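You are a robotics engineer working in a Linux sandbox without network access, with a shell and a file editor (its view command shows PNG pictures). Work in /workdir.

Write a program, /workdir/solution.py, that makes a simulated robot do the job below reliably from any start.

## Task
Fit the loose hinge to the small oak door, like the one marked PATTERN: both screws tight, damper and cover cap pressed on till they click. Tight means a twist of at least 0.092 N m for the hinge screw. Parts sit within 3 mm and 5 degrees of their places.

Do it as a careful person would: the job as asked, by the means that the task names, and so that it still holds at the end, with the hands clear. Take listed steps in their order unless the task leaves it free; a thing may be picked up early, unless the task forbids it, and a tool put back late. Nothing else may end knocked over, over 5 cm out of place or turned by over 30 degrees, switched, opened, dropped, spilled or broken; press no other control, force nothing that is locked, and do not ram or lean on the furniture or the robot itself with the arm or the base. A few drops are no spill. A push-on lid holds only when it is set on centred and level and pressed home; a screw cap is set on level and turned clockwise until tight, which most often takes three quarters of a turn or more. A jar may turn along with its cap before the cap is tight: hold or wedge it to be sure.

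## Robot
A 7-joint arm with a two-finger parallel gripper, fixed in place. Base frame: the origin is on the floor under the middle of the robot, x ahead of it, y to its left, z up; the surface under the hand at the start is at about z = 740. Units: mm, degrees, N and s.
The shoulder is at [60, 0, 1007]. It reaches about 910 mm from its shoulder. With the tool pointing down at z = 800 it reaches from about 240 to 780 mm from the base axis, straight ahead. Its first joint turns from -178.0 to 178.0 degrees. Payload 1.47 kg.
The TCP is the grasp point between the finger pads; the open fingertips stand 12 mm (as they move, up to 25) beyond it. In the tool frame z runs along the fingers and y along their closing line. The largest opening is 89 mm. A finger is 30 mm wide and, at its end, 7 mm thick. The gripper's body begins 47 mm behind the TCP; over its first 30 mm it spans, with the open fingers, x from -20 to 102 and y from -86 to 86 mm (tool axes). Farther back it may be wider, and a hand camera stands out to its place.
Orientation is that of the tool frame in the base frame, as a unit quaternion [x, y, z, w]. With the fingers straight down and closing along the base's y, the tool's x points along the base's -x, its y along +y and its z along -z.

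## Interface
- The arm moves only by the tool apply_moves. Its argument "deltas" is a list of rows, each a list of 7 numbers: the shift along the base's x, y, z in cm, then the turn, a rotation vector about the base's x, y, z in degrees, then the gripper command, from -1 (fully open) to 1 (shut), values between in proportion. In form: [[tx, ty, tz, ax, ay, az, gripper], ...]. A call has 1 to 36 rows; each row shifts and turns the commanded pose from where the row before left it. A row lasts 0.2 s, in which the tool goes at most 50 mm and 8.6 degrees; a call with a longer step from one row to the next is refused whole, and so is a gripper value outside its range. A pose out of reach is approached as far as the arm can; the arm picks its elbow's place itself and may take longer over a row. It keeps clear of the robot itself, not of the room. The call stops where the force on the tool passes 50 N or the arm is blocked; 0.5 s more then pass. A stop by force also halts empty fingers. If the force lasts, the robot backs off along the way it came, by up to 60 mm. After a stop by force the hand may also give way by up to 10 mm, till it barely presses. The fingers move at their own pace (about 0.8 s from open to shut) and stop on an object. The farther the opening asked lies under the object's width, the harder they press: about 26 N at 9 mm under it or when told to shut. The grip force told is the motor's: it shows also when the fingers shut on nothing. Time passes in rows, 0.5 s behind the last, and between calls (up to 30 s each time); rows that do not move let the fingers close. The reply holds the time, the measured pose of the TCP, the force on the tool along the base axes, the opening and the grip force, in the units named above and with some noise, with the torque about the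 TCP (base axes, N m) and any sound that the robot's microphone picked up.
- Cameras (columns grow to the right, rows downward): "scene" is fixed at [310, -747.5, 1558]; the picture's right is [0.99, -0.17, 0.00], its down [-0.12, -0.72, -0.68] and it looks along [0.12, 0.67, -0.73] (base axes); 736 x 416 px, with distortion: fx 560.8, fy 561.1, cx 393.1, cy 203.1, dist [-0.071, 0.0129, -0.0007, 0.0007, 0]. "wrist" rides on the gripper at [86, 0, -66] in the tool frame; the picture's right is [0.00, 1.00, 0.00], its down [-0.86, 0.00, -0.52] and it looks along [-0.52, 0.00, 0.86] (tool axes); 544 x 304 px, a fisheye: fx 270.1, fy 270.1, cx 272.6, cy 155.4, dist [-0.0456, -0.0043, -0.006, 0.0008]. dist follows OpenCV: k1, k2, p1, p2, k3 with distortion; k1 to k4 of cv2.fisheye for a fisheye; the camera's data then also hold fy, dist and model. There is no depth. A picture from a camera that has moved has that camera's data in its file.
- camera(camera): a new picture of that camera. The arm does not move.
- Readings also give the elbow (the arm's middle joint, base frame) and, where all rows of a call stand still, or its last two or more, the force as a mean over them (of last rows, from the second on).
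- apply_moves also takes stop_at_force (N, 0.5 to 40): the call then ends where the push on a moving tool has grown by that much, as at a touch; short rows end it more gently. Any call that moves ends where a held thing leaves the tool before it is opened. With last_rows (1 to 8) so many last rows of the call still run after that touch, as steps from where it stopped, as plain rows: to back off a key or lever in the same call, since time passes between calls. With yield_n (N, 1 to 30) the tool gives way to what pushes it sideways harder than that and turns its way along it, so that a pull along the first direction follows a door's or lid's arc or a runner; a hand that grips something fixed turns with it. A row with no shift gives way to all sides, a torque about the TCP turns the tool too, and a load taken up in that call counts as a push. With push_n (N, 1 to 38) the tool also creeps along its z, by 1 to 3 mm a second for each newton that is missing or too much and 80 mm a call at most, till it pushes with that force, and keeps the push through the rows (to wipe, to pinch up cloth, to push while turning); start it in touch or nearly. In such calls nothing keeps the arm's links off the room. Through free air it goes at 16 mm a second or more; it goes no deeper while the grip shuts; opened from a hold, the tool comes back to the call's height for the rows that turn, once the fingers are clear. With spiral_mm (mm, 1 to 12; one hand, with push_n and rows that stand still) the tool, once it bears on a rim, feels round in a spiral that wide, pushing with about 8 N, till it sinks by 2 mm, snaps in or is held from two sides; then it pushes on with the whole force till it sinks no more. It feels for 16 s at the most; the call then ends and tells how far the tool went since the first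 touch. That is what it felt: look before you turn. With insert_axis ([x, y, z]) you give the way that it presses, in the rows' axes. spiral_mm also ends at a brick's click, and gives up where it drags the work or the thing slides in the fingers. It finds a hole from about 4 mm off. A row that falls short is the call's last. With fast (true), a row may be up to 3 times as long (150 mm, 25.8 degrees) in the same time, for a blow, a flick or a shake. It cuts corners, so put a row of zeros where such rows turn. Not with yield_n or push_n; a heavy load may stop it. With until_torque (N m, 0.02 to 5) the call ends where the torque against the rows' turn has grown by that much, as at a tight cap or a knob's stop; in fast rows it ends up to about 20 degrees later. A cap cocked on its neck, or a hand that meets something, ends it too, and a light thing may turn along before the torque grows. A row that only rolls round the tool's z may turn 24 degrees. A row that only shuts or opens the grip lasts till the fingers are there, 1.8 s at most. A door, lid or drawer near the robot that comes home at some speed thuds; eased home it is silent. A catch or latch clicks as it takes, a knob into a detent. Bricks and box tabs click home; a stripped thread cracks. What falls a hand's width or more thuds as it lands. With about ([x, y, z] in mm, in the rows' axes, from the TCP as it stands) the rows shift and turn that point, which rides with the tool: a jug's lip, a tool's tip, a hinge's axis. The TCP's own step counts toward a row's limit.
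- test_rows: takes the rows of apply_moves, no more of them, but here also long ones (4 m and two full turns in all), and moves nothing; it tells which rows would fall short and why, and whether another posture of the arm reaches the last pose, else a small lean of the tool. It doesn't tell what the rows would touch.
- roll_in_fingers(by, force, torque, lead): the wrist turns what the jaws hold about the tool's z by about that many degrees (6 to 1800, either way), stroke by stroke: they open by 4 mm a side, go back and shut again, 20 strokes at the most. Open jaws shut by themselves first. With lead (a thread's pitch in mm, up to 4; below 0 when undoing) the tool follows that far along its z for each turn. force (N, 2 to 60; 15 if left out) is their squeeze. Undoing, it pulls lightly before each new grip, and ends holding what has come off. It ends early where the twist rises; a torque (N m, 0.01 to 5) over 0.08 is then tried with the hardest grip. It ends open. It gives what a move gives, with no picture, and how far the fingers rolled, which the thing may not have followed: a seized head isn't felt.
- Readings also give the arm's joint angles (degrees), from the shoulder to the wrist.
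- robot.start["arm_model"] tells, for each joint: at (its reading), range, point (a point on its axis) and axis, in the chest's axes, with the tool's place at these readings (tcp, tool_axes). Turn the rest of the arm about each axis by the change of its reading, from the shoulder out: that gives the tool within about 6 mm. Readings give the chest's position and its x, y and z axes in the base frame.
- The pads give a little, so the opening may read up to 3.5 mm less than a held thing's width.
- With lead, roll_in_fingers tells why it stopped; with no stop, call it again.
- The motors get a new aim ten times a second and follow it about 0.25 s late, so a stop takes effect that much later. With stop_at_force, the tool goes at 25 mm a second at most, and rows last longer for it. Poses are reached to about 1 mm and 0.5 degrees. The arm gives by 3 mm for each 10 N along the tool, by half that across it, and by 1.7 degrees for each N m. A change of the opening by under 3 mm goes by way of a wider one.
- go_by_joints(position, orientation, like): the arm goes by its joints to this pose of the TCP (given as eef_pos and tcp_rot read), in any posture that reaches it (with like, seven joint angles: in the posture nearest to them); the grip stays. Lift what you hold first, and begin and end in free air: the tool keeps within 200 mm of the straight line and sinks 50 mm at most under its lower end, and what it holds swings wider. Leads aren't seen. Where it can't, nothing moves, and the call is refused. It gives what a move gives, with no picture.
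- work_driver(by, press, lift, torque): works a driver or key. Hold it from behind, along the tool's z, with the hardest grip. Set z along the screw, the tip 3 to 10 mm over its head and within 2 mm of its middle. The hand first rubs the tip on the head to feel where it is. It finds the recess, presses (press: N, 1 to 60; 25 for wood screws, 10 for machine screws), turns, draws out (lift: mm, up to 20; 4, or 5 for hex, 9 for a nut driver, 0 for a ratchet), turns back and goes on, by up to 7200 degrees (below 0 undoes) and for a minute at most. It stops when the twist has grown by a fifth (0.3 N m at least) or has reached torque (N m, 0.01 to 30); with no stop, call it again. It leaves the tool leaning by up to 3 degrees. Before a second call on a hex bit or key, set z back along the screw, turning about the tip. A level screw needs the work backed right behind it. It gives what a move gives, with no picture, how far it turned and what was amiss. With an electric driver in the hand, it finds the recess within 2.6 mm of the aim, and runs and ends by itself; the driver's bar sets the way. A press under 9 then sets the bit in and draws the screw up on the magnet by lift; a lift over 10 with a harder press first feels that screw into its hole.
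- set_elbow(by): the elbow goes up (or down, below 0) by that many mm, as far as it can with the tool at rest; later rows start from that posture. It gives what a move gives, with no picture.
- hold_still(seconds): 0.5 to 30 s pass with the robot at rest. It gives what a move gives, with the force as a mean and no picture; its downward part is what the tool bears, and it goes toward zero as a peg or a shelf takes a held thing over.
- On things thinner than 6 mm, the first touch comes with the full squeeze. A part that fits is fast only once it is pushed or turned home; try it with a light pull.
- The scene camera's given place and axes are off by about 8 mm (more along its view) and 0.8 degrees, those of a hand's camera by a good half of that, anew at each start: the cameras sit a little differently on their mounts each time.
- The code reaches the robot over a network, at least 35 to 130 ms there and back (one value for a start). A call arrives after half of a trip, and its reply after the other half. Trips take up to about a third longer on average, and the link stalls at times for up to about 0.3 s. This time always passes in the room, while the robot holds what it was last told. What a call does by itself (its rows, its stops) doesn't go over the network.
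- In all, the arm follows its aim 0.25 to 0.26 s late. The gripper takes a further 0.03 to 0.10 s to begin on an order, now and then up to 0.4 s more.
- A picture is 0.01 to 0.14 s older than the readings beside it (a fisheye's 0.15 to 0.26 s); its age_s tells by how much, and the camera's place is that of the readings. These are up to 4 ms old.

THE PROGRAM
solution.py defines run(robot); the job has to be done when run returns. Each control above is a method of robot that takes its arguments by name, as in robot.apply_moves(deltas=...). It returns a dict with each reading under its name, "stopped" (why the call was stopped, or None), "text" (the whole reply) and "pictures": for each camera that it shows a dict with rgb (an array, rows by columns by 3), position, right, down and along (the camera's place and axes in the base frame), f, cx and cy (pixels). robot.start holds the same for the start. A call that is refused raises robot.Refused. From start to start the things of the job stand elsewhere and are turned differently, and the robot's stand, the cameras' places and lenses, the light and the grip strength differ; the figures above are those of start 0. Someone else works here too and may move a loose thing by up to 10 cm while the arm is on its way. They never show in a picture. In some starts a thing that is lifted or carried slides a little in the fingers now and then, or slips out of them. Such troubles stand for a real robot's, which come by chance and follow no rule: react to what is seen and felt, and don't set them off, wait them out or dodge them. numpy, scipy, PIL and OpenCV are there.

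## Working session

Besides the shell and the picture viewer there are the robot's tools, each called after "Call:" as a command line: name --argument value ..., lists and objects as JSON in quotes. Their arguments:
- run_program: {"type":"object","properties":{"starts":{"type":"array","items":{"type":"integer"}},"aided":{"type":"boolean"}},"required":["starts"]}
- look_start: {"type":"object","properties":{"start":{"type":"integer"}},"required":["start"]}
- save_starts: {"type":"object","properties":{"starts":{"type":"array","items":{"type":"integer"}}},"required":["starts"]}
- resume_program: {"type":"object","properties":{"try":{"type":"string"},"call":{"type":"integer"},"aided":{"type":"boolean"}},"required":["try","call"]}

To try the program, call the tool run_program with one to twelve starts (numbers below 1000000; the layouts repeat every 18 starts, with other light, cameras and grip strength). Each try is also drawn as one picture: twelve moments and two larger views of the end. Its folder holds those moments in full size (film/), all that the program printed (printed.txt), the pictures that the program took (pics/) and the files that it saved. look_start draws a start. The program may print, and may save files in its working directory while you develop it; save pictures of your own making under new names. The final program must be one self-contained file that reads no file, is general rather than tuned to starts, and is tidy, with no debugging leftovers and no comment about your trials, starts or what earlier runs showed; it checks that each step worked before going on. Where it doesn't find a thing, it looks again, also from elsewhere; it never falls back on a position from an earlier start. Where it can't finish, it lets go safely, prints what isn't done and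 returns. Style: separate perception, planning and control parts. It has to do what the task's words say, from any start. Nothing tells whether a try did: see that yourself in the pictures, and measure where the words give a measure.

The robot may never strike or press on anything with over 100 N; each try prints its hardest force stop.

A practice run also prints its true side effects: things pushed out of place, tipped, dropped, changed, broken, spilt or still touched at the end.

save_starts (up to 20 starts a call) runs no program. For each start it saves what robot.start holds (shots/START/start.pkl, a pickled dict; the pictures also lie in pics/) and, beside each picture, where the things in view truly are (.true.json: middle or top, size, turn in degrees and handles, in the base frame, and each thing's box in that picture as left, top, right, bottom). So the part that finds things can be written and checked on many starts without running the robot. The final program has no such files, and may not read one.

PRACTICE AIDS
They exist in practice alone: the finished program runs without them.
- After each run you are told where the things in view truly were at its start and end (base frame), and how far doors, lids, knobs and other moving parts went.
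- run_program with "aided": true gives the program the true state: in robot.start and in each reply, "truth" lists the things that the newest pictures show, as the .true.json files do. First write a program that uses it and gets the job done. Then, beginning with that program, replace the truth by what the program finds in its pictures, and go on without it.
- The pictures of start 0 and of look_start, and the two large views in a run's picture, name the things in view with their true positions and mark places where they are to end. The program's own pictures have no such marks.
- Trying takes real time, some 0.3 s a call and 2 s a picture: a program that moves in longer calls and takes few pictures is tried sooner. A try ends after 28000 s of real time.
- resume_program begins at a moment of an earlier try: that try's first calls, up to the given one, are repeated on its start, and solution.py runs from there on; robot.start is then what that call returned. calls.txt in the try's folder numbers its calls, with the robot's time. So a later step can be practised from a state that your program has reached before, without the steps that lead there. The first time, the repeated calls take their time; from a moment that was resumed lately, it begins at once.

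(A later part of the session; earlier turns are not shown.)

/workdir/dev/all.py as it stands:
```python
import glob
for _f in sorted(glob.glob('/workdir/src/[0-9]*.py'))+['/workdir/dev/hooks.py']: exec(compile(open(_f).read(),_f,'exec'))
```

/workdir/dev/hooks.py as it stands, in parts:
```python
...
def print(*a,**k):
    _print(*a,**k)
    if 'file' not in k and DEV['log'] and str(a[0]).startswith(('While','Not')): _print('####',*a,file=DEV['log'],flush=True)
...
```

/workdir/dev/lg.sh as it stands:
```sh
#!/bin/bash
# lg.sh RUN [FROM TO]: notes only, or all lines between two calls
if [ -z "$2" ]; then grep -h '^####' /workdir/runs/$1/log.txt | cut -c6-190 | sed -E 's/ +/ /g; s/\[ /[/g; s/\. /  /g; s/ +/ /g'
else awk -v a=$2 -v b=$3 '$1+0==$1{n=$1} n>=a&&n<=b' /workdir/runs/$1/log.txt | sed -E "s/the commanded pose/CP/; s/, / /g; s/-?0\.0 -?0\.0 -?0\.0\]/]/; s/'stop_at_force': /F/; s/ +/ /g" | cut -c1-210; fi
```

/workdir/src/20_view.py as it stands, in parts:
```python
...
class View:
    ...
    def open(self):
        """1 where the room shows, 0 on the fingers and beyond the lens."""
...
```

Call:
run_program --starts '[2,3,4,5,1,13,14,15,16,17,20,38]' --aided true

```text
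start 2: the program crashed; ended at 0 s after 0 calls; force stops 0; side effects: none; picture: runs/031_start2/film.png
truly, at the start (base frame, mm): loose cup hinge middle [690.0, 367.0, 762.0], turned -65.0 degrees; hinge screw middle [442.0, 134.0, 748.0], turned -41.0 degrees; hinge screw middle [716.0, -67.0, 743.0], turned -15.0 degrees; clip-on damper middle [480.0, 366.0, 750.0], turned -15.0 degrees; hinge cover cap middle [556.0, 391.0, 746.0], turned -169.0 degrees; orange cross screwdriver middle [639.0, -105.0, 833.0], turned 0.0 degrees; yellow plug middle [696.0, -71.0, 746.0], turned 155.0 degrees; red plug middle [613.0, -250.0, 746.0], turned -135.0 degrees; red link lead middle [555.0, -362.0, 743.0]
truly, at the end (base frame, mm): loose cup hinge middle [690.0, 367.0, 762.0], turned -65.0 degrees; hinge screw middle [442.0, 134.0, 748.0], turned -41.0 degrees; hinge screw middle [716.0, -67.0, 743.0], turned -15.0 degrees; clip-on damper middle [480.0, 366.0, 750.0], turned -15.0 degrees; hinge cover cap middle [556.0, 391.0, 746.0], turned -169.0 degrees; orange cross screwdriver middle [639.0, -105.0, 833.0], turned 0.0 degrees; yellow plug middle [696.0, -71.0, 746.0], turned 155.0 degrees; red plug middle [613.0, -250.0, 746.0], turned -135.0 degrees; red link lead middle [555.0, -362.0, 743.0]
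Traceback (most recent call last):
  File "solution.py", line 1, in <module>
    exec(open('/workdir/dev/all.py').read())
    ~~~~^^^^^^^^^^^^^^^^^^^^^^^^^^^^^^^^^^^^
  File "<string>", line 2, in <module>
  File "/workdir/dev/hooks.py", line 48, in <module>
    after(globals(),'shows',lambda r,v,sh,f:say('shows',sh.name,r,'%.2f'%edge_scores(sh,level_shifts(1,.5)@f,v,.3).max(),'mid',mid(sh,f),true(sh.name,f[:3,3])))
    ~~~~~^^^^^^^^^^^^^^^^^^^^^^^^^^^^^^^^^^^^^^^^^^^^^^^^^^^^^^^^^^^^^^^^^^^^^^^^^^^^^^^^^^^^^^^^^^^^^^^^^^^^^^^^^^^^^^^^^^^^^^^^^^^^^^^^^^^^^^^^^^^^^^^^^^^^^^^
  File "/workdir/dev/hooks.py", line 42, in after
    old=getattr(cls,name) if isinstance(cls,type) else cls[name]
                                                       ~~~^^^^^^
KeyError: 'shows'

start 3: the program crashed; ended at 0 s after 0 calls; force stops 0; side effects: none; picture: runs/031_start3/film.png
truly, at the start (base frame, mm): loose cup hinge middle [435.0, 267.0, 751.0], turned -104.0 degrees; hinge screw middle [642.0, 261.0, 748.0], turned -17.0 degrees; hinge screw middle [723.0, 194.0, 748.0], turned -67.0 degrees; clip-on damper middle [266.0, 617.0, 750.0], turned -149.0 degrees; hinge cover cap middle [566.0, 266.0, 746.0], turned 137.0 degrees
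truly, at the end (base frame, mm): loose cup hinge middle [435.0, 267.0, 751.0], turned -104.0 degrees; hinge screw middle [642.0, 261.0, 748.0], turned -17.0 degrees; hinge screw middle [723.0, 194.0, 748.0], turned -67.0 degrees; clip-on damper middle [266.0, 617.0, 750.0], turned -149.0 degrees; hinge cover cap middle [566.0, 266.0, 746.0], turned 137.0 degrees
Traceback (most recent call last):
  File "solution.py", line 1, in <module>
    exec(open('/workdir/dev/all.py').read())
    ~~~~^^^^^^^^^^^^^^^^^^^^^^^^^^^^^^^^^^^^
  File "<string>", line 2, in <module>
  File "/workdir/dev/hooks.py", line 48, in <module>
    after(globals(),'shows',lambda r,v,sh,f:say('shows',sh.name,r,'%.2f'%edge_scores(sh,level_shifts(1,.5)@f,v,.3).max(),'mid',mid(sh,f),true(sh.name,f[:3,3])))
    ~~~~~^^^^^^^^^^^^^^^^^^^^^^^^^^^^^^^^^^^^^^^^^^^^^^^^^^^^^^^^^^^^^^^^^^^^^^^^^^^^^^^^^^^^^^^^^^^^^^^^^^^^^^^^^^^^^^^^^^^^^^^^^^^^^^^^^^^^^^^^^^^^^^^^^^^^^^^
  File "/workdir/dev/hooks.py", line 42, in after
    old=getattr(cls,name) if isinstance(cls,type) else cls[name]
                                                       ~~~^^^^^^
KeyError: 'shows'

start 4: the program crashed; ended at 0 s after 0 calls; force stops 0; side effects: none; picture: runs/031_start4/film.png
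truly, at the start (base frame, mm): loose cup hinge middle [569.0, -128.0, 754.0], turned -9.0 degrees; hinge screw middle [480.0, -367.0, 748.0], turned 34.0 degrees; hinge screw middle [455.0, -589.0, 748.0], turned -38.0 degrees; clip-on damper middle [471.0, -433.0, 750.0], turned 8.0 degrees; hinge cover cap middle [473.0, -306.0, 746.0], turned -176.0 degrees
truly, at the end (base frame, mm): loose cup hinge middle [569.0, -128.0, 754.0], turned -9.0 degrees; hinge screw middle [480.0, -367.0, 748.0], turned 34.0 degrees; hinge screw middle [455.0, -589.0, 748.0], turned -38.0 degrees; clip-on damper middle [471.0, -433.0, 750.0], turned 8.0 degrees; hinge cover cap middle [473.0, -306.0, 746.0], turned -176.0 degrees
Traceback (most recent call last):
  File "solution.py", line 1, in <module>
    exec(open('/workdir/dev/all.py').read())
    ~~~~^^^^^^^^^^^^^^^^^^^^^^^^^^^^^^^^^^^^
  File "<string>", line 2, in <module>
  File "/workdir/dev/hooks.py", line 48, in <module>
    after(globals(),'shows',lambda r,v,sh,f:say('shows',sh.name,r,'%.2f'%edge_scores(sh,level_shifts(1,.5)@f,v,.3).max(),'mid',mid(sh,f),true(sh.name,f[:3,3])))
    ~~~~~^^^^^^^^^^^^^^^^^^^^^^^^^^^^^^^^^^^^^^^^^^^^^^^^^^^^^^^^^^^^^^^^^^^^^^^^^^^^^^^^^^^^^^^^^^^^^^^^^^^^^^^^^^^^^^^^^^^^^^^^^^^^^^^^^^^^^^^^^^^^^^^^^^^^^^^
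  File "/workdir/dev/hooks.py", line 42, in after
    old=getattr(cls,name) if isinstance(cls,type) else cls[name]
                                                       ~~~^^^^^^
KeyError: 'shows'

start 5: the program crashed; ended at 0 s after 0 calls; force stops 0; side effects: none; picture: runs/031_start5/film.png
truly, at the start (base frame, mm): loose cup hinge middle [382.0, 490.0, 754.0], turned 46.0 degrees; hinge screw middle [693.0, 41.0, 748.0], turned 160.0 degrees; hinge screw middle [696.0, 85.0, 748.0], turned -101.0 degrees; clip-on damper middle [531.0, 180.0, 750.0], turned 17.0 degrees; hinge cover cap middle [428.0, 266.0, 746.0], turned -159.0 degrees; orange cross screwdriver middle [738.0, 236.0, 833.0], turned 45.0 degrees
truly, at the end (base frame, mm): loose cup hinge middle [382.0, 490.0, 754.0], turned 46.0 degrees; hinge screw middle [693.0, 41.0, 748.0], turned 160.0 degrees; hinge screw middle [696.0, 85.0, 748.0], turned -101.0 degrees; clip-on damper middle [531.0, 180.0, 750.0], turned 17.0 degrees; hinge cover cap middle [428.0, 266.0, 746.0], turned -159.0 degrees; orange cross screwdriver middle [738.0, 236.0, 833.0], turned 45.0 degrees
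Traceback (most recent call last):
  File "solution.py", line 1, in <module>
    exec(open('/workdir/dev/all.py').read())
    ~~~~^^^^^^^^^^^^^^^^^^^^^^^^^^^^^^^^^^^^
  File "<string>", line 2, in <module>
  File "/workdir/dev/hooks.py", line 48, in <module>
    after(globals(),'shows',lambda r,v,sh,f:say('shows',sh.name,r,'%.2f'%edge_scores(sh,level_shifts(1,.5)@f,v,.3).max(),'mid',mid(sh,f),true(sh.name,f[:3,3])))
    ~~~~~^^^^^^^^^^^^^^^^^^^^^^^^^^^^^^^^^^^^^^^^^^^^^^^^^^^^^^^^^^^^^^^^^^^^^^^^^^^^^^^^^^^^^^^^^^^^^^^^^^^^^^^^^^^^^^^^^^^^^^^^^^^^^^^^^^^^^^^^^^^^^^^^^^^^^^^
  File "/workdir/dev/hooks.py", line 42, in after
    old=getattr(cls,name) if isinstance(cls,type) else cls[name]
                                                       ~~~^^^^^^
KeyError: 'shows'

start 1: the program crashed; ended at 0 s after 0 calls; force stops 0; side effects: none; picture: runs/031_start1/film.png
truly, at the start (base frame, mm): loose cup hinge middle [502.0, 500.0, 762.0], turned -85.0 degrees; hinge screw middle [614.0, 143.0, 748.0], turned -26.0 degrees; hinge screw middle [696.0, 10.0, 748.0], turned -110.0 degrees; clip-on damper middle [523.0, 163.0, 750.0], turned 126.0 degrees; hinge cover cap middle [413.0, 383.0, 746.0], turned -48.0 degrees
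truly, at the end (base frame, mm): loose cup hinge middle [502.0, 500.0, 762.0], turned -85.0 degrees; hinge screw middle [614.0, 143.0, 748.0], turned -26.0 degrees; hinge screw middle [696.0, 10.0, 748.0], turned -110.0 degrees; clip-on damper middle [523.0, 163.0, 750.0], turned 126.0 degrees; hinge cover cap middle [413.0, 383.0, 746.0], turned -48.0 degrees
Traceback (most recent call last):
  File "solution.py", line 1, in <module>
    exec(open('/workdir/dev/all.py').read())
    ~~~~^^^^^^^^^^^^^^^^^^^^^^^^^^^^^^^^^^^^
  File "<string>", line 2, in <module>
  File "/workdir/dev/hooks.py", line 48, in <module>
    after(globals(),'shows',lambda r,v,sh,f:say('shows',sh.name,r,'%.2f'%edge_scores(sh,level_shifts(1,.5)@f,v,.3).max(),'mid',mid(sh,f),true(sh.name,f[:3,3])))
    ~~~~~^^^^^^^^^^^^^^^^^^^^^^^^^^^^^^^^^^^^^^^^^^^^^^^^^^^^^^^^^^^^^^^^^^^^^^^^^^^^^^^^^^^^^^^^^^^^^^^^^^^^^^^^^^^^^^^^^^^^^^^^^^^^^^^^^^^^^^^^^^^^^^^^^^^^^^^
  File "/workdir/dev/hooks.py", line 42, in after
    old=getattr(cls,name) if isinstance(cls,type) else cls[name]
                                                       ~~~^^^^^^
KeyError: 'shows'

start 13: the program crashed; ended at 0 s after 0 calls; force stops 0; side effects: none; picture: runs/031_start13/film.png
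truly, at the start (base frame, mm): loose cup hinge middle [631.0, 17.0, 755.0], turned -38.0 degrees; hinge screw middle [454.0, -476.0, 748.0], turned -156.0 degrees; clip-on damper middle [529.0, -11.0, 750.0], turned 73.0 degrees; hinge cover cap middle [417.0, -149.0, 746.0], turned -116.0 degrees; orange cross screwdriver middle [639.0, -455.0, 833.0], turned 0.0 degrees
truly, at the end (base frame, mm): loose cup hinge middle [631.0, 17.0, 755.0], turned -38.0 degrees; hinge screw middle [454.0, -476.0, 748.0], turned -156.0 degrees; clip-on damper middle [529.0, -11.0, 750.0], turned 73.0 degrees; hinge cover cap middle [417.0, -149.0, 746.0], turned -116.0 degrees; orange cross screwdriver middle [639.0, -455.0, 833.0], turned 0.0 degrees
Traceback (most recent call last):
  File "solution.py", line 1, in <module>
    exec(open('/workdir/dev/all.py').read())
    ~~~~^^^^^^^^^^^^^^^^^^^^^^^^^^^^^^^^^^^^
  File "<string>", line 2, in <module>
  File "/workdir/dev/hooks.py", line 48, in <module>
    after(globals(),'shows',lambda r,v,sh,f:say('shows',sh.name,r,'%.2f'%edge_scores(sh,level_shifts(1,.5)@f,v,.3).max(),'mid',mid(sh,f),true(sh.name,f[:3,3])))
    ~~~~~^^^^^^^^^^^^^^^^^^^^^^^^^^^^^^^^^^^^^^^^^^^^^^^^^^^^^^^^^^^^^^^^^^^^^^^^^^^^^^^^^^^^^^^^^^^^^^^^^^^^^^^^^^^^^^^^^^^^^^^^^^^^^^^^^^^^^^^^^^^^^^^^^^^^^^^
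  File "/workdir/dev/hooks.py", line 42, in after
    old=getattr(cls,name) if isinstance(cls,type) else cls[name]
                                                       ~~~^^^^^^
KeyError: 'shows'

start 14: the program crashed; ended at 0 s after 0 calls; force stops 0; side effects: none; picture: runs/031_start14/film.png
truly, at the start (base frame, mm): loose cup hinge middle [546.0, -471.0, 755.0], turned 169.0 degrees; hinge screw middle [159.0, -527.0, 748.0], turned -144.0 degrees; hinge screw middle [18.0, -559.0, 748.0], turned 167.0 degrees; clip-on damper middle [270.0, -419.0, 750.0], turned 9.0 degrees; hinge cover cap middle [200.0, -356.0, 746.0], turned -88.0 degrees; orange cross screwdriver middle [166.0, -738.0, 833.0], turned -45.0 degrees
truly, at the end (base frame, mm): loose cup hinge middle [546.0, -471.0, 755.0], turned 169.0 degrees; hinge screw middle [159.0, -527.0, 748.0], turned -144.0 degrees; hinge screw middle [18.0, -559.0, 748.0], turned 167.0 degrees; clip-on damper middle [270.0, -419.0, 750.0], turned 9.0 degrees; hinge cover cap middle [200.0, -356.0, 746.0], turned -88.0 degrees; orange cross screwdriver middle [166.0, -738.0, 833.0], turned -45.0 degrees
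Traceback (most recent call last):
  File "solution.py", line 1, in <module>
    exec(open('/workdir/dev/all.py').read())
    ~~~~^^^^^^^^^^^^^^^^^^^^^^^^^^^^^^^^^^^^
  File "<string>", line 2, in <module>
  File "/workdir/dev/hooks.py", line 48, in <module>
    after(globals(),'shows',lambda r,v,sh,f:say('shows',sh.name,r,'%.2f'%edge_scores(sh,level_shifts(1,.5)@f,v,.3).max(),'mid',mid(sh,f),true(sh.name,f[:3,3])))
    ~~~~~^^^^^^^^^^^^^^^^^^^^^^^^^^^^^^^^^^^^^^^^^^^^^^^^^^^^^^^^^^^^^^^^^^^^^^^^^^^^^^^^^^^^^^^^^^^^^^^^^^^^^^^^^^^^^^^^^^^^^^^^^^^^^^^^^^^^^^^^^^^^^^^^^^^^^^^
  File "/workdir/dev/hooks.py", line 42, in after
    old=getattr(cls,name) if isinstance(cls,type) else cls[name]
                                                       ~~~^^^^^^
KeyError: 'shows'

start 15: the program crashed; ended at 0 s after 0 calls; force stops 0; side effects: none; picture: runs/031_start15/film.png
truly, at the start (base frame, mm): loose cup hinge middle [703.0, 130.0, 751.0], turned -116.0 degrees; hinge screw middle [603.0, -425.0, 748.0], turned 60.0 degrees; hinge screw middle [465.0, -314.0, 748.0], turned -111.0 degrees; clip-on damper middle [441.0, -60.0, 750.0], turned 106.0 degrees; hinge cover cap middle [660.0, 6.0, 746.0], turned 137.0 degrees
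truly, at the end (base frame, mm): loose cup hinge middle [703.0, 130.0, 751.0], turned -116.0 degrees; hinge screw middle [603.0, -425.0, 748.0], turned 60.0 degrees; hinge screw middle [465.0, -314.0, 748.0], turned -111.0 degrees; clip-on damper middle [441.0, -60.0, 750.0], turned 106.0 degrees; hinge cover cap middle [660.0, 6.0, 746.0], turned 137.0 degrees
Traceback (most recent call last):
  File "solution.py", line 1, in <module>
    exec(open('/workdir/dev/all.py').read())
    ~~~~^^^^^^^^^^^^^^^^^^^^^^^^^^^^^^^^^^^^
  File "<string>", line 2, in <module>
  File "/workdir/dev/hooks.py", line 48, in <module>
    after(globals(),'shows',lambda r,v,sh,f:say('shows',sh.name,r,'%.2f'%edge_scores(sh,level_shifts(1,.5)@f,v,.3).max(),'mid',mid(sh,f),true(sh.name,f[:3,3])))
    ~~~~~^^^^^^^^^^^^^^^^^^^^^^^^^^^^^^^^^^^^^^^^^^^^^^^^^^^^^^^^^^^^^^^^^^^^^^^^^^^^^^^^^^^^^^^^^^^^^^^^^^^^^^^^^^^^^^^^^^^^^^^^^^^^^^^^^^^^^^^^^^^^^^^^^^^^^^^
  File "/workdir/dev/hooks.py", line 42, in after
    old=getattr(cls,name) if isinstance(cls,type) else cls[name]
                                                       ~~~^^^^^^
KeyError: 'shows'

start 16: the program crashed; ended at 0 s after 0 calls; force stops 0; side effects: none; picture: runs/031_start16/film.png
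truly, at the start (base frame, mm): loose cup hinge middle [404.0, 147.0, 751.0], turned -64.0 degrees; hinge screw middle [416.0, -209.0, 748.0], turned 72.0 degrees; hinge screw middle [746.0, -62.0, 748.0], turned -86.0 degrees; clip-on damper middle [517.0, 302.0, 750.0], turned 180.0 degrees; hinge cover cap middle [698.0, 357.0, 746.0], turned -85.0 degrees; orange cross screwdriver middle [589.0, -155.0, 833.0], turned 0.0 degrees; yellow plug middle [562.0, -241.0, 746.0], turned -176.0 degrees; red plug middle [563.0, -300.0, 746.0], turned -135.0 degrees; red link lead middle [505.0, -412.0, 743.0]
truly, at the end (base frame, mm): loose cup hinge middle [404.0, 147.0, 751.0], turned -64.0 degrees; hinge screw middle [416.0, -209.0, 748.0], turned 72.0 degrees; hinge screw middle [746.0, -62.0, 748.0], turned -86.0 degrees; clip-on damper middle [517.0, 302.0, 750.0], turned 180.0 degrees; hinge cover cap middle [698.0, 357.0, 746.0], turned -85.0 degrees; orange cross screwdriver middle [589.0, -155.0, 833.0], turned 0.0 degrees; yellow plug middle [562.0, -241.0, 746.0], turned -176.0 degrees; red plug middle [563.0, -300.0, 746.0], turned -135.0 degrees; red link lead middle [505.0, -412.0, 743.0]
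Traceback (most recent call last):
  File "solution.py", line 1, in <module>
    exec(open('/workdir/dev/all.py').read())
    ~~~~^^^^^^^^^^^^^^^^^^^^^^^^^^^^^^^^^^^^
  File "<string>", line 2, in <module>
  File "/workdir/dev/hooks.py", line 48, in <module>
    after(globals(),'shows',lambda r,v,sh,f:say('shows',sh.name,r,'%.2f'%edge_scores(sh,level_shifts(1,.5)@f,v,.3).max(),'mid',mid(sh,f),true(sh.name,f[:3,3])))
    ~~~~~^^^^^^^^^^^^^^^^^^^^^^^^^^^^^^^^^^^^^^^^^^^^^^^^^^^^^^^^^^^^^^^^^^^^^^^^^^^^^^^^^^^^^^^^^^^^^^^^^^^^^^^^^^^^^^^^^^^^^^^^^^^^^^^^^^^^^^^^^^^^^^^^^^^^^^^
  File "/workdir/dev/hooks.py", line 42, in after
    old=getattr(cls,name) if isinstance(cls,type) else cls[name]
                                                       ~~~^^^^^^
KeyError: 'shows'

start 17: the program crashed; ended at 0 s after 0 calls; force stops 0; side effects: none; picture: runs/031_start17/film.png
truly, at the start (base frame, mm): loose cup hinge middle [794.0, 131.0, 751.0], turned 122.0 degrees; hinge screw middle [435.0, -378.0, 748.0], turned -118.0 degrees; hinge screw middle [462.0, -380.0, 748.0], turned 162.0 degrees; clip-on damper middle [465.0, 101.0, 750.0], turned -150.0 degrees; hinge cover cap middle [509.0, 207.0, 746.0], turned -30.0 degrees
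truly, at the end (base frame, mm): loose cup hinge middle [794.0, 131.0, 751.0], turned 122.0 degrees; hinge screw middle [435.0, -378.0, 748.0], turned -118.0 degrees; hinge screw middle [462.0, -380.0, 748.0], turned 162.0 degrees; clip-on damper middle [465.0, 101.0, 750.0], turned -150.0 degrees; hinge cover cap middle [509.0, 207.0, 746.0], turned -30.0 degrees
Traceback (most recent call last):
  File "solution.py", line 1, in <module>
    exec(open('/workdir/dev/all.py').read())
    ~~~~^^^^^^^^^^^^^^^^^^^^^^^^^^^^^^^^^^^^
  File "<string>", line 2, in <module>
  File "/workdir/dev/hooks.py", line 48, in <module>
    after(globals(),'shows',lambda r,v,sh,f:say('shows',sh.name,r,'%.2f'%edge_scores(sh,level_shifts(1,.5)@f,v,.3).max(),'mid',mid(sh,f),true(sh.name,f[:3,3])))
    ~~~~~^^^^^^^^^^^^^^^^^^^^^^^^^^^^^^^^^^^^^^^^^^^^^^^^^^^^^^^^^^^^^^^^^^^^^^^^^^^^^^^^^^^^^^^^^^^^^^^^^^^^^^^^^^^^^^^^^^^^^^^^^^^^^^^^^^^^^^^^^^^^^^^^^^^^^^^
  File "/workdir/dev/hooks.py", line 42, in after
    old=getattr(cls,name) if isinstance(cls,type) else cls[name]
                                                       ~~~^^^^^^
KeyError: 'shows'

start 20: the program crashed; ended at 0 s after 0 calls; force stops 0; side effects: none; picture: runs/031_start20/film.png
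truly, at the start (base frame, mm): loose cup hinge middle [690.0, 367.0, 762.0], turned -65.0 degrees; hinge screw middle [716.0, -67.0, 743.0], turned -15.0 degrees; clip-on damper middle [480.0, 366.0, 750.0], turned -15.0 degrees; hinge cover cap middle [556.0, 391.0, 746.0], turned -169.0 degrees; orange cross screwdriver middle [639.0, -105.0, 833.0], turned 0.0 degrees
truly, at the end (base frame, mm): loose cup hinge middle [690.0, 367.0, 762.0], turned -65.0 degrees; hinge screw middle [716.0, -67.0, 743.0], turned -15.0 degrees; clip-on damper middle [480.0, 366.0, 750.0], turned -15.0 degrees; hinge cover cap middle [556.0, 391.0, 746.0], turned -169.0 degrees; orange cross screwdriver middle [639.0, -105.0, 833.0], turned 0.0 degrees
Traceback (most recent call last):
  File "solution.py", line 1, in <module>
    exec(open('/workdir/dev/all.py').read())
    ~~~~^^^^^^^^^^^^^^^^^^^^^^^^^^^^^^^^^^^^
  File "<string>", line 2, in <module>
  File "/workdir/dev/hooks.py", line 48, in <module>
    after(globals(),'shows',lambda r,v,sh,f:say('shows',sh.name,r,'%.2f'%edge_scores(sh,level_shifts(1,.5)@f,v,.3).max(),'mid',mid(sh,f),true(sh.name,f[:3,3])))
    ~~~~~^^^^^^^^^^^^^^^^^^^^^^^^^^^^^^^^^^^^^^^^^^^^^^^^^^^^^^^^^^^^^^^^^^^^^^^^^^^^^^^^^^^^^^^^^^^^^^^^^^^^^^^^^^^^^^^^^^^^^^^^^^^^^^^^^^^^^^^^^^^^^^^^^^^^^^^
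  File "/workdir/dev/hooks.py", line 42, in after
    old=getattr(cls,name) if isinstance(cls,type) else cls[name]
                                                       ~~~^^^^^^
KeyError: 'shows'

start 38: the program crashed; ended at 0 s after 0 calls; force stops 0; side effects: none; picture: runs/031_start38/film.png
truly, at the start (base frame, mm): loose cup hinge middle [690.0, 367.0, 762.0], turned -65.0 degrees; hinge screw middle [716.0, -67.0, 743.0], turned -15.0 degrees; clip-on damper middle [480.0, 366.0, 750.0], turned -15.0 degrees; hinge cover cap middle [556.0, 391.0, 746.0], turned -169.0 degrees
truly, at the end (base frame, mm): loose cup hinge middle [690.0, 367.0, 762.0], turned -65.0 degrees; hinge screw middle [716.0, -67.0, 743.0], turned -15.0 degrees; clip-on damper middle [480.0, 366.0, 750.0], turned -15.0 degrees; hinge cover cap middle [556.0, 391.0, 746.0], turned -169.0 degrees
Traceback (most recent call last):
  File "solution.py", line 1, in <module>
    exec(open('/workdir/dev/all.py').read())
    ~~~~^^^^^^^^^^^^^^^^^^^^^^^^^^^^^^^^^^^^
  File "<string>", line 2, in <module>
  File "/workdir/dev/hooks.py", line 48, in <module>
    after(globals(),'shows',lambda r,v,sh,f:say('shows',sh.name,r,'%.2f'%edge_scores(sh,level_shifts(1,.5)@f,v,.3).max(),'mid',mid(sh,f),true(sh.name,f[:3,3])))
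    ~~~~~^^^^^^^^^^^^^^^^^^^^^^^^^^^^^^^^^^^^^^^^^^^^^^^^^^^^^^^^^^^^^^^^^^^^^^^^^^^^^^^^^^^^^^^^^^^^^^^^^^^^^^^^^^^^^^^^^^^^^^^^^^^^^^^^^^^^^^^^^^^^^^^^^^^^^^^
  File "/workdir/dev/hooks.py", line 42, in after
    old=getattr(cls,name) if isinstance(cls,type) else cls[name]
                                                       ~~~^^^^^^
KeyError: 'shows'
```

```bash
cd /workdir && sed -n '/^def shows/,$p' src_old3/22_scene.py >> src/22_scene.py; tail -8 src/22_scene.py; cat > dev/chk.py <<'E'
import glob,dis,builtins,re,ast
src=''.join(open(f).read() for f in sorted(glob.glob('/workdir/src/*.py')))
g={};code=compile(src,'all','exec');exec(code,g)
def walk(c):
    yield c
    for k in c.co_consts:
        if hasattr(k,'co_code'): yield from walk(k)
print('undefined',{i.argval for c in walk(code) for i in dis.get_instructions(c) if i.opname=='LOAD_GLOBAL' and i.argval not in g and not hasattr(builtins,i.argval)})
names=[n.name for n in ast.walk(ast.parse(src)) if isinstance(n,(ast.FunctionDef,ast.ClassDef))]+[k for k in g if k.isupper()]
print('unused',[n for n in set(names) if len(re.findall(r'\b'+n+r'\b',src))<2])
print('lines',src.count('\n'),'longest',max(map(len,src.split('\n'))))
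exec(open('/workdir/dev/all.py').read(),{})
E
python3 dev/chk.py
```

```text
        return sorted(results, key=score_of, reverse=True)


def shows(views, shape, frame):
    """Whether the pictures show the shape at that frame."""
    return edge_scores(shape, level_shifts(1, 0.5) @ frame, views, 0.3).max() > 0.2


undefined set()
unused []
lines 1763 longest 137
```

Call:
run_program --starts '[2,3,4,5,1,13,14,15,16,17,20]' --aided true

```text
start 2: the program ran to its end; ended at 843 s after 446 calls; force stops 1, the hardest at 50 N; side effects: none; picture: runs/032_start2/film.png
truly, at the start (base frame, mm): loose cup hinge middle [690.0, 367.0, 762.0], turned -65.0 degrees; hinge screw middle [442.0, 134.0, 748.0], turned -41.0 degrees; hinge screw middle [716.0, -67.0, 743.0], turned -15.0 degrees; clip-on damper middle [480.0, 366.0, 750.0], turned -15.0 degrees; hinge cover cap middle [556.0, 391.0, 746.0], turned -169.0 degrees; orange cross screwdriver middle [639.0, -105.0, 833.0], turned 0.0 degrees; yellow plug middle [696.0, -71.0, 746.0], turned 155.0 degrees; red plug middle [613.0, -250.0, 746.0], turned -135.0 degrees; red link lead middle [555.0, -362.0, 743.0]
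truly, at the end (base frame, mm): loose cup hinge middle [568.0, 25.0, 776.0], turned -90.0 degrees; clip-on damper middle [581.0, 25.0, 795.0], turned -91.0 degrees; hinge cover cap middle [534.0, 25.0, 791.0], turned 90.0 degrees; orange cross screwdriver middle [640.0, -106.0, 833.0], turned 0.0 degrees; yellow plug middle [693.0, -71.0, 746.0], turned 159.0 degrees; red plug middle [613.0, -250.0, 746.0], turned -135.0 degrees; red link lead middle [555.0, -362.0, 743.0]
The hinge is fitted.

start 3: the program ran to its end; ended at 947 s after 404 calls; force stops 1, the hardest at 50 N; side effects: none; picture: runs/032_start3/film.png
truly, at the start (base frame, mm): loose cup hinge middle [435.0, 267.0, 751.0], turned -104.0 degrees; hinge screw middle [642.0, 261.0, 748.0], turned -17.0 degrees; hinge screw middle [723.0, 194.0, 748.0], turned -67.0 degrees; clip-on damper middle [266.0, 617.0, 750.0], turned -149.0 degrees; hinge cover cap middle [566.0, 266.0, 746.0], turned 137.0 degrees
truly, at the end (base frame, mm): loose cup hinge middle [676.0, 369.0, 776.0], turned 1.0 degrees; hinge screw middle [651.0, 411.0, 768.0], turned 139.0 degrees; hinge screw middle [699.0, 411.0, 768.0], turned -98.0 degrees; clip-on damper middle [675.0, 382.0, 795.0], turned 1.0 degrees; hinge cover cap middle [676.0, 335.0, 791.0], turned -179.0 degrees
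The hinge is fitted.

start 4: the program ran to its end; ended at 795 s after 405 calls; force stops 0; side effects: none; picture: runs/032_start4/film.png
truly, at the start (base frame, mm): loose cup hinge middle [569.0, -128.0, 754.0], turned -9.0 degrees; hinge screw middle [480.0, -367.0, 748.0], turned 34.0 degrees; hinge screw middle [455.0, -589.0, 748.0], turned -38.0 degrees; clip-on damper middle [471.0, -433.0, 750.0], turned 8.0 degrees; hinge cover cap middle [473.0, -306.0, 746.0], turned -176.0 degrees
truly, at the end (base frame, mm): loose cup hinge middle [568.0, -374.0, 776.0], turned -92.0 degrees; hinge screw middle [611.0, -351.0, 768.0], turned 33.0 degrees; hinge screw middle [611.0, -399.0, 768.0], turned -83.0 degrees; clip-on damper middle [581.0, -375.0, 795.0], turned -92.0 degrees; hinge cover cap middle [534.0, -373.0, 791.0], turned 88.0 degrees
The hinge is fitted.

start 5: the program ran to its end; ended at 798 s after 418 calls; force stops 1, the hardest at 50 N; side effects: none; picture: runs/032_start5/film.png
truly, at the start (base frame, mm): loose cup hinge middle [382.0, 490.0, 754.0], turned 46.0 degrees; hinge screw middle [693.0, 41.0, 748.0], turned 160.0 degrees; hinge screw middle [696.0, 85.0, 748.0], turned -101.0 degrees; clip-on damper middle [531.0, 180.0, 750.0], turned 17.0 degrees; hinge cover cap middle [428.0, 266.0, 746.0], turned -159.0 degrees; orange cross screwdriver middle [738.0, 236.0, 833.0], turned 45.0 degrees
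truly, at the end (base frame, mm): loose cup hinge middle [596.0, 278.0, 776.0], turned -46.0 degrees; hinge screw middle [609.0, 325.0, 768.0], turned -67.0 degrees; hinge screw middle [643.0, 291.0, 768.0], turned -161.0 degrees; clip-on damper middle [605.0, 287.0, 795.0], turned -46.0 degrees; hinge cover cap middle [572.0, 254.0, 791.0], turned -46.0 degrees; orange cross screwdriver middle [739.0, 237.0, 833.0], turned 46.0 degrees
While trying to set the first screw: the screw is no longer where it was.
The hinge is fitted.

start 1: the program ran to its end; ended at 1276 s after 659 calls; force stops 1, the hardest at 56 N; side effects: none; picture: runs/032_start1/film.png
truly, at the start (base frame, mm): loose cup hinge middle [502.0, 500.0, 762.0], turned -85.0 degrees; hinge screw middle [614.0, 143.0, 748.0], turned -26.0 degrees; hinge screw middle [696.0, 10.0, 748.0], turned -110.0 degrees; clip-on damper middle [523.0, 163.0, 750.0], turned 126.0 degrees; hinge cover cap middle [413.0, 383.0, 746.0], turned -48.0 degrees
truly, at the end (base frame, mm): loose cup hinge middle [666.0, 208.0, 776.0], turned -47.0 degrees; hinge screw middle [680.0, 254.0, 768.0], turned -58.0 degrees; hinge screw middle [714.0, 220.0, 768.0], turned -163.0 degrees; clip-on damper middle [676.0, 217.0, 795.0], turned -47.0 degrees; hinge cover cap middle [642.0, 185.0, 791.0], turned -47.0 degrees
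While trying to tighten the screws: the arm did not get there (stopped in row 12: the force on the tool passed its limit at 56 N (the readings are from after the stop); the commanded pose is now the measured one).
While trying to tighten the screws: the screwdriver has slid too far in the fingers.
While trying to tighten the screws: the screwdriver has slid too far in the fingers.
While trying to tighten the screws: it slipped out of the fingers.
The hinge is fitted.

start 13: the program ran to its end; ended at 877 s after 453 calls; force stops 0; side effects: none; picture: runs/032_start13/film.png
truly, at the start (base frame, mm): loose cup hinge middle [631.0, 17.0, 755.0], turned -38.0 degrees; hinge screw middle [454.0, -476.0, 748.0], turned -156.0 degrees; clip-on damper middle [529.0, -11.0, 750.0], turned 73.0 degrees; hinge cover cap middle [417.0, -149.0, 746.0], turned -116.0 degrees; orange cross screwdriver middle [639.0, -455.0, 833.0], turned 0.0 degrees
truly, at the end (base frame, mm): loose cup hinge middle [568.0, -324.0, 776.0], turned -92.0 degrees; clip-on damper middle [582.0, -325.0, 795.0], turned -92.0 degrees; hinge cover cap middle [535.0, -323.0, 791.0], turned -92.0 degrees; orange cross screwdriver middle [638.0, -456.0, 833.0], turned 45.0 degrees
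While trying to press the cover cap on: it slipped out of the fingers.
The hinge is fitted.

start 14: the program ran to its end; ended at 830 s after 440 calls; force stops 0; side effects: none; picture: runs/032_start14/film.png
truly, at the start (base frame, mm): loose cup hinge middle [546.0, -471.0, 755.0], turned 169.0 degrees; hinge screw middle [159.0, -527.0, 748.0], turned -144.0 degrees; hinge screw middle [18.0, -559.0, 748.0], turned 167.0 degrees; clip-on damper middle [270.0, -419.0, 750.0], turned 9.0 degrees; hinge cover cap middle [200.0, -356.0, 746.0], turned -88.0 degrees; orange cross screwdriver middle [166.0, -738.0, 833.0], turned -45.0 degrees
truly, at the end (base frame, mm): loose cup hinge middle [208.0, -595.0, 776.0], turned -137.0 degrees; clip-on damper middle [217.0, -605.0, 795.0], turned -137.0 degrees; hinge cover cap middle [185.0, -571.0, 791.0], turned 43.0 degrees; orange cross screwdriver middle [167.0, -740.0, 833.0], turned -45.0 degrees
The hinge is fitted.

start 15: the program ran to its end; ended at 723 s after 370 calls; force stops 0; side effects: none; picture: runs/032_start15/film.png
truly, at the start (base frame, mm): loose cup hinge middle [703.0, 130.0, 751.0], turned -116.0 degrees; hinge screw middle [603.0, -425.0, 748.0], turned 60.0 degrees; hinge screw middle [465.0, -314.0, 748.0], turned -111.0 degrees; clip-on damper middle [441.0, -60.0, 750.0], turned 106.0 degrees; hinge cover cap middle [660.0, 6.0, 746.0], turned 137.0 degrees
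truly, at the end (base frame, mm): loose cup hinge middle [666.0, -287.0, 776.0], turned -47.0 degrees; clip-on damper middle [675.0, -278.0, 795.0], turned -47.0 degrees; hinge cover cap middle [641.0, -310.0, 791.0], turned -48.0 degrees
The hinge is fitted.

start 16: the program ran to its end; ended at 725 s after 363 calls; force stops 0; side effects: none; picture: runs/032_start16/film.png
truly, at the start (base frame, mm): loose cup hinge middle [404.0, 147.0, 751.0], turned -64.0 degrees; hinge screw middle [416.0, -209.0, 748.0], turned 72.0 degrees; hinge screw middle [746.0, -62.0, 748.0], turned -86.0 degrees; clip-on damper middle [517.0, 302.0, 750.0], turned 180.0 degrees; hinge cover cap middle [698.0, 357.0, 746.0], turned -85.0 degrees; orange cross screwdriver middle [589.0, -155.0, 833.0], turned 0.0 degrees; yellow plug middle [562.0, -241.0, 746.0], turned -176.0 degrees; red plug middle [563.0, -300.0, 746.0], turned -135.0 degrees; red link lead middle [505.0, -412.0, 743.0]
truly, at the end (base frame, mm): loose cup hinge middle [518.0, -24.0, 776.0], turned -91.0 degrees; hinge screw middle [561.0, -49.0, 768.0], turned 142.0 degrees; clip-on damper middle [531.0, -25.0, 795.0], turned -91.0 degrees; hinge cover cap middle [484.0, -24.0, 791.0], turned 89.0 degrees; orange cross screwdriver middle [591.0, -156.0, 833.0], turned 0.0 degrees; yellow plug middle [562.0, -241.0, 746.0], turned -176.0 degrees; red plug middle [563.0, -300.0, 746.0], turned -135.0 degrees; red link lead middle [505.0, -412.0, 743.0]
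The hinge is fitted.

start 17: the program ran to its end; ended at 709 s after 362 calls; force stops 0; side effects: none; picture: runs/032_start17/film.png
truly, at the start (base frame, mm): loose cup hinge middle [794.0, 131.0, 751.0], turned 122.0 degrees; hinge screw middle [435.0, -378.0, 748.0], turned -118.0 degrees; hinge screw middle [462.0, -380.0, 748.0], turned 162.0 degrees; clip-on damper middle [465.0, 101.0, 750.0], turned -150.0 degrees; hinge cover cap middle [509.0, 207.0, 746.0], turned -30.0 degrees
truly, at the end (base frame, mm): loose cup hinge middle [518.0, -175.0, 776.0], turned -90.0 degrees; hinge screw middle [561.0, -199.0, 768.0], turned 108.0 degrees; clip-on damper middle [531.0, -175.0, 795.0], turned -90.0 degrees; hinge cover cap middle [484.0, -175.0, 791.0], turned 90.0 degrees
The hinge is fitted.

start 20: the program ran to its end; ended at 830 s after 428 calls; force stops 1, the hardest at 50 N; side effects: none; picture: runs/032_start20/film.png
truly, at the start (base frame, mm): loose cup hinge middle [690.0, 367.0, 762.0], turned -65.0 degrees; hinge screw middle [716.0, -67.0, 743.0], turned -15.0 degrees; clip-on damper middle [480.0, 366.0, 750.0], turned -15.0 degrees; hinge cover cap middle [556.0, 391.0, 746.0], turned -169.0 degrees; orange cross screwdriver middle [639.0, -105.0, 833.0], turned 0.0 degrees
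truly, at the end (base frame, mm): loose cup hinge middle [568.0, 26.0, 776.0], turned -91.0 degrees; clip-on damper middle [581.0, 25.0, 795.0], turned -91.0 degrees; hinge cover cap middle [534.0, 26.0, 791.0], turned 89.0 degrees; orange cross screwdriver middle [639.0, -105.0, 833.0], turned -1.0 degrees
The hinge is fitted.
```

```bash
cd /workdir && for s in 2 3 5 20 1; do echo "-- $s"; n=$(grep "passed its limit" runs/032_start$s/log.txt | head -1 | cut -d' ' -f1); dev/lg.sh 032_start$s $((n-4)) $((n+4)) | sed -E 's/ q \[[-0-9 ]*\]//' | cut -c1-170; done; grep -h "proud\|finger pitch" runs/032_*/log.txt | awk '{printf "%s", ($3=="finger")?"\n p"$5" s"$7":":" "$4}'; echo; grep -c "left the tool" runs/032_*/log.txt
```

```text
-- 2
143 269.5 apply 17 [0.0 0.0 0.0 ] -> [5.4 23.6 68.7] hd 80 F [0.5 0.4 0.4] Mz 0.01 gap 14.7 
144 274.3 apply 17 [0.0 0.0 0.0 ] -> [5.7 23.6 69.4] hd 80 F [0.8 -0.7 -0.2] Mz 0.0 gap 15.9 
145 279.1 apply 17 [0.0 0.0 0.0 ] -> [6.0 24.5 68.9] hd 80 F [0.0 0.4 0.3] Mz -0.05 gap 14.5 
146 283.9 apply 17 [0.0 0.0 0.0 ] -> [6.2 24.6 68.2] hd 80 F [-1.0 1.1 0.7] Mz 0.04 gap 14.5 
147 286.3 apply 17 [0.0 0.0 0.0 ] -> [6.1 24.0 61.3] hd 38 F [-1.1 0.9 1.7] Mz 0.01 gap 0.0 ['stopped in row 8: the force on the tool passed its limit at 50 N (the readin
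148 287.6 apply 1 [0.0 0.0 8.0 ] -> [6.6 22.4 69.5] hd 38 F [0.5 0.7 0.0] Mz -0.01 gap 14.9 
149 290.2 apply 7 [-0.1 -0.0 7.4 -0.2 0.0 42.2] -> [6.7 23.9 77.0] hd 80 F [0.3 1.1 0.1] Mz 0.0 gap 4.1 
150 296.7 apply 29 [-0.4 0.0 -18.2 0.0 0.1 -0.1] {F4} -> [6.2 24.0 61.8] hd 80 F [0.2 -0.1 1.4] Mz 0.0 gap 4.1 ['stopped in row 29: force r']
151 297.9 apply 2 [0.0 0.0 14.9 ] -> [5.5 23.9 76.4] hd 80 F [0.0 0.9 -1.1] Mz -0.02 gap 14.9 
#### [151] proud -0.2
#### [151] == set the second screw clock 297.9 real 389
-- 3
136 296.3 apply 1 [0.0 0.0 8.0 ] -> [5.1 24.5 81.4] hd -33 F [0.1 0.1 -1.0] Mz -0.01 gap 14.5 
137 297.3 apply 1 [0.0 0.0 0.0 ] -> [5.5 24.6 82.4] hd -33 F [0.07 0.04 0.02] Mz -0.02 gap 1.8 
138 304.7 apply 33 [0.1 -0.0 -20.2 0.0 0.1 0.1] {F4} -> [5.7 24.1 66.8] hd -33 F [0.5 -0.3 1.0] Mz 0.01 gap 1.8 ['stopped in row 33: force r']
139 305.9 apply 2 [0.0 0.0 11.2 ] -> [6.0 24.2 76.7] hd -33 F [0.1 -0.6 0.0] Mz -0.01 gap 14.8 
#### [139] proud 4.7
140 307.0 apply 17 [-0.0 0.0 -8.0 ] -> [5.8 25.0 62.4] hd -33 F [0.2 -0.6 1.3] Mz -0.01 gap 15.4 ['stopped in row 2: the force on the tool passed its limit at 50 N (the r
141 307.9 apply 1 [0.0 0.0 8.0 ] -> [5.6 24.9 69.4] hd -33 F [-0.2 0.4 0.1] Mz 0.03 gap 15.4 
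142 309.1 apply 2 [0.7 -0.3 7.5 0.1 0.2 0.1] -> [5.2 24.1 78.4] hd -33 F [-0.5 0.3 -0.1] Mz -0.02 gap 2.0 
143 315.0 apply 29 [-0.1 0.1 -18.2 0.1 -0.1 0.0] {F4} -> [5.7 24.3 66.7] hd -33 F [0.2 -0.3 0.4] Mz -0.01 gap 2.0 ['stopped in row 26: force r']
144 316.2 apply 2 [0.0 0.0 11.2 ] -> [5.3 24.7 77.7] hd -33 F [0.3 1.1 0.0] Mz -0.01 gap 15.1 
#### [144] proud 4.6
#### [144] == set the second screw clock 316.2 real 362
-- 5
251 491.4 apply 28 [0.1 0.1 -17.1 -0.1 0.1 -0.0] {F4} -> [6.5 -23.7 66.1] hd 4 F [0.2 1.0 0.3] Mz 0.02 gap 2.2 ['stopped in row 22: force r']
252 492.8 apply 2 [0.0 0.0 10.5 ] -> [6.2 -22.6 77.0] hd 4 F [0.0 -0.8 0.2] Mz 0.04 gap 14.9 
#### [252] proud 4.1
253 497.3 apply 14 [0.0 0.0 -8.0 ] -> [6.5 -23.6 67.4] hd 4 F [0.3 -0.3 0.5] Mz -0.02 gap 14.9 
254 501.5 apply 14 [0.0 0.0 0.0 ] -> [6.0 -23.6 68.4] hd 4 F [-1.0 -0.3 -0.5] Mz 0.03 gap 14.9 
255 505.9 apply 14 [0.0 0.0 0.0 ] -> [10.1 -20.2 70.6] hd 4 F [0.0 0.0 0.4] Mz 0.0 gap 14.9 ['stopped in row 14: the force on the tool passed its limit at 50 N (the readi
256 506.9 apply 1 [0.0 0.0 8.0 ] -> [9.9 -20.0 76.7] hd 4 F [-1.0 0.0 1.0] Mz 0.0 gap 14.9 
257 508.1 apply 2 [-0.2 -5.6 -1.9 0.0 -0.1 -0.0] -> [5.9 -22.9 75.0] hd 4 F [0.6 -0.2 0.1] Mz 0.01 gap 3.4 
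258 513.5 apply 28 [0.4 -0.3 -17.2 -0.1 0.1 -0.1] {F4} -> [5.9 -23.8 64.9] hd 4 F [0.6 0.5 0.1] Mz 0.03 gap 0.0 ['stopped in row 23: force r']
259 514.7 apply 2 [0.0 0.0 11.8 ] -> [5.8 -23.5 77.1] hd 4 F [-0.1 -0.2 0.3] Mz 0.0 gap 14.8 
#### [259] proud 2.9
-- 20
116 196.3 apply 18 [0.0 0.0 0.0 ] -> [6.2 23.9 68.2] hd 80 F [0.3 0.2 0.0] Mz 0.01 gap 15.0 
117 201.0 apply 18 [0.0 0.0 0.0 ] -> [5.2 25.3 67.2] hd 80 F [-0.8 0.6 -0.3] Mz -0.04 gap 15.0 
118 205.8 apply 18 [0.0 0.0 0.0 ] -> [6.1 25.2 68.2] hd 80 F [0.4 -0.1 0.7] Mz 0.01 gap 15.0 
119 210.6 apply 18 [0.0 0.0 0.0 ] -> [5.9 25.2 67.9] hd 80 F [0.0 0.1 -0.3] Mz 0.02 gap 15.0 
120 214.8 apply 18 [0.0 0.0 0.0 ] -> [5.2 24.7 67.9] hd 18 F [0.6 0.8 0.6] Mz 0.01 gap 15.0 ['stopped in row 16: the force on the tool passed its limit at 50 N (the readi
121 215.6 apply 1 [0.0 0.0 8.0 ] -> [4.9 24.5 76.4] hd 18 F [-0.2 0.1 -0.3] Mz -0.03 gap 15.0 
122 218.6 apply 9 [0.8 -0.7 0.8 -0.0 -0.2 62.2] -> [5.6 23.8 77.1] hd 80 F [0.4 -0.5 -0.3] Mz -0.02 gap 3.8 
123 223.6 apply 29 [0.2 0.1 -18.2 -0.1 -0.1 0.1] {F4} -> [6.7 23.8 66.8] hd 80 F [0.5 0.0 0.5] Mz 0.02 gap 4.4 ['stopped in row 22: force r']
124 224.8 apply 2 [0.0 0.0 9.8 ] -> [6.0 23.8 76.2] hd 80 F [-1.0 0.3 -0.5] Mz 0.03 gap 14.9 
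#### [124] proud 4.8
-- 1
238 522.3 apply 17 [-0.1 0.3 -66.0 ] {F6} -> [31.1 -129.0 145.4] hd -23 F [-0.3 0.2 0.7] Mz -0.01 gap 44.3 
239 523.5 apply 1 [0.0 0.0 0.0 ] -> [30.9 -129.2 145.2] hd -23 F [-0.09 0.14 -0.05] Mz 0.0 gap 26.9 
240 524.7 apply 3 [0.0 0.0 12.0 ] -> [30.7 -129.0 157.9] hd -23 F [-0.5 0.9 -0.7] Mz 0.02 gap 26.9 
241 528.6 apply 15 [-126.7 87.5 30.0 -0.2 0.8 44.8] -> [30.6 -79.1 212.3] hd 4 F [2.9 -4.0 2.4] Mz -0.04 gap 29.9 ['stopped in row 12: the force on the tool passed its li
#### While trying to tighten the screws: the arm did not get there (stopped in row 12: the force on the tool passed its limit at 56 N (the readings are from after the sto
242 529.8 apply 3 [0.0 0.0 0.0 ] -> [31.4 -79.7 213.2] hd 4 F [2.23 -3.13 3.37] Mz -0.04 gap 29.9 
243 530.8 apply 2 [0.0 0.0 15.0 ] -> [33.4 -73.5 226.6] hd 4 F [0.2 1.5 3.9] Mz 0.04 gap 29.2 
244 532.3 apply 4 [36.5 -33.7 -14.0 5.7 4.0 -24.8] -> [36.3 -123.2 229.4] hd -22 F [-1.1 1.1 18.6] Mz 0.03 gap 26.9 
245 533.1 apply 1 [0.0 0.0 0.0 ] -> [36.4 -123.2 229.4] hd -22 F [-1.5 0.88 17.97] Mz 0.0 gap 26.9 
#### [246] shows screwdriver False 0.16 mid [ 40.9 -123.5 177.2] true [ 40.7 -122.9 147.1] yaw 1 tilt 2

 p0 s90: 4.3 -0.3
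 p0 s60: 4.4 -0.1
 p0 s90: 4.1 -0.2
 p0 s60: 4.4 0.2
 p0 s82: 4.1 -0.3
 p0 s60: 4.6 -0.1
 p0 s90: 4.0 -0.2
 p0 s60: 4.5 -0.2
 p0 s90: 3.6 -0.9
 p0 s68: 4.0 -0.2
 p0 s90: 3.9 -0.4
 p0 s60: 3.5 0.0
 p0 s90: 4.1 -0.2
 p0 s60: 4.3 -0.2
 p0 s90: 4.8 -0.6
 p0 s60: 3.9 -0.3
 p5 s45: 4.7 4.6
 p15 s68: 4.9 2.3
 p0 s90: 4.1 -0.7
 p0 s68: 4.8 -0.4
 p0 s90: 3.4 0.1
 p0 s60: 4.1 2.9 -0.4
runs/032_start1/log.txt:1
runs/032_start13/log.txt:1
runs/032_start14/log.txt:0
runs/032_start15/log.txt:0
runs/032_start16/log.txt:0
runs/032_start17/log.txt:0
runs/032_start2/log.txt:0
runs/032_start20/log.txt:0
runs/032_start3/log.txt:0
runs/032_start4/log.txt:0
runs/032_start5/log.txt:0
```

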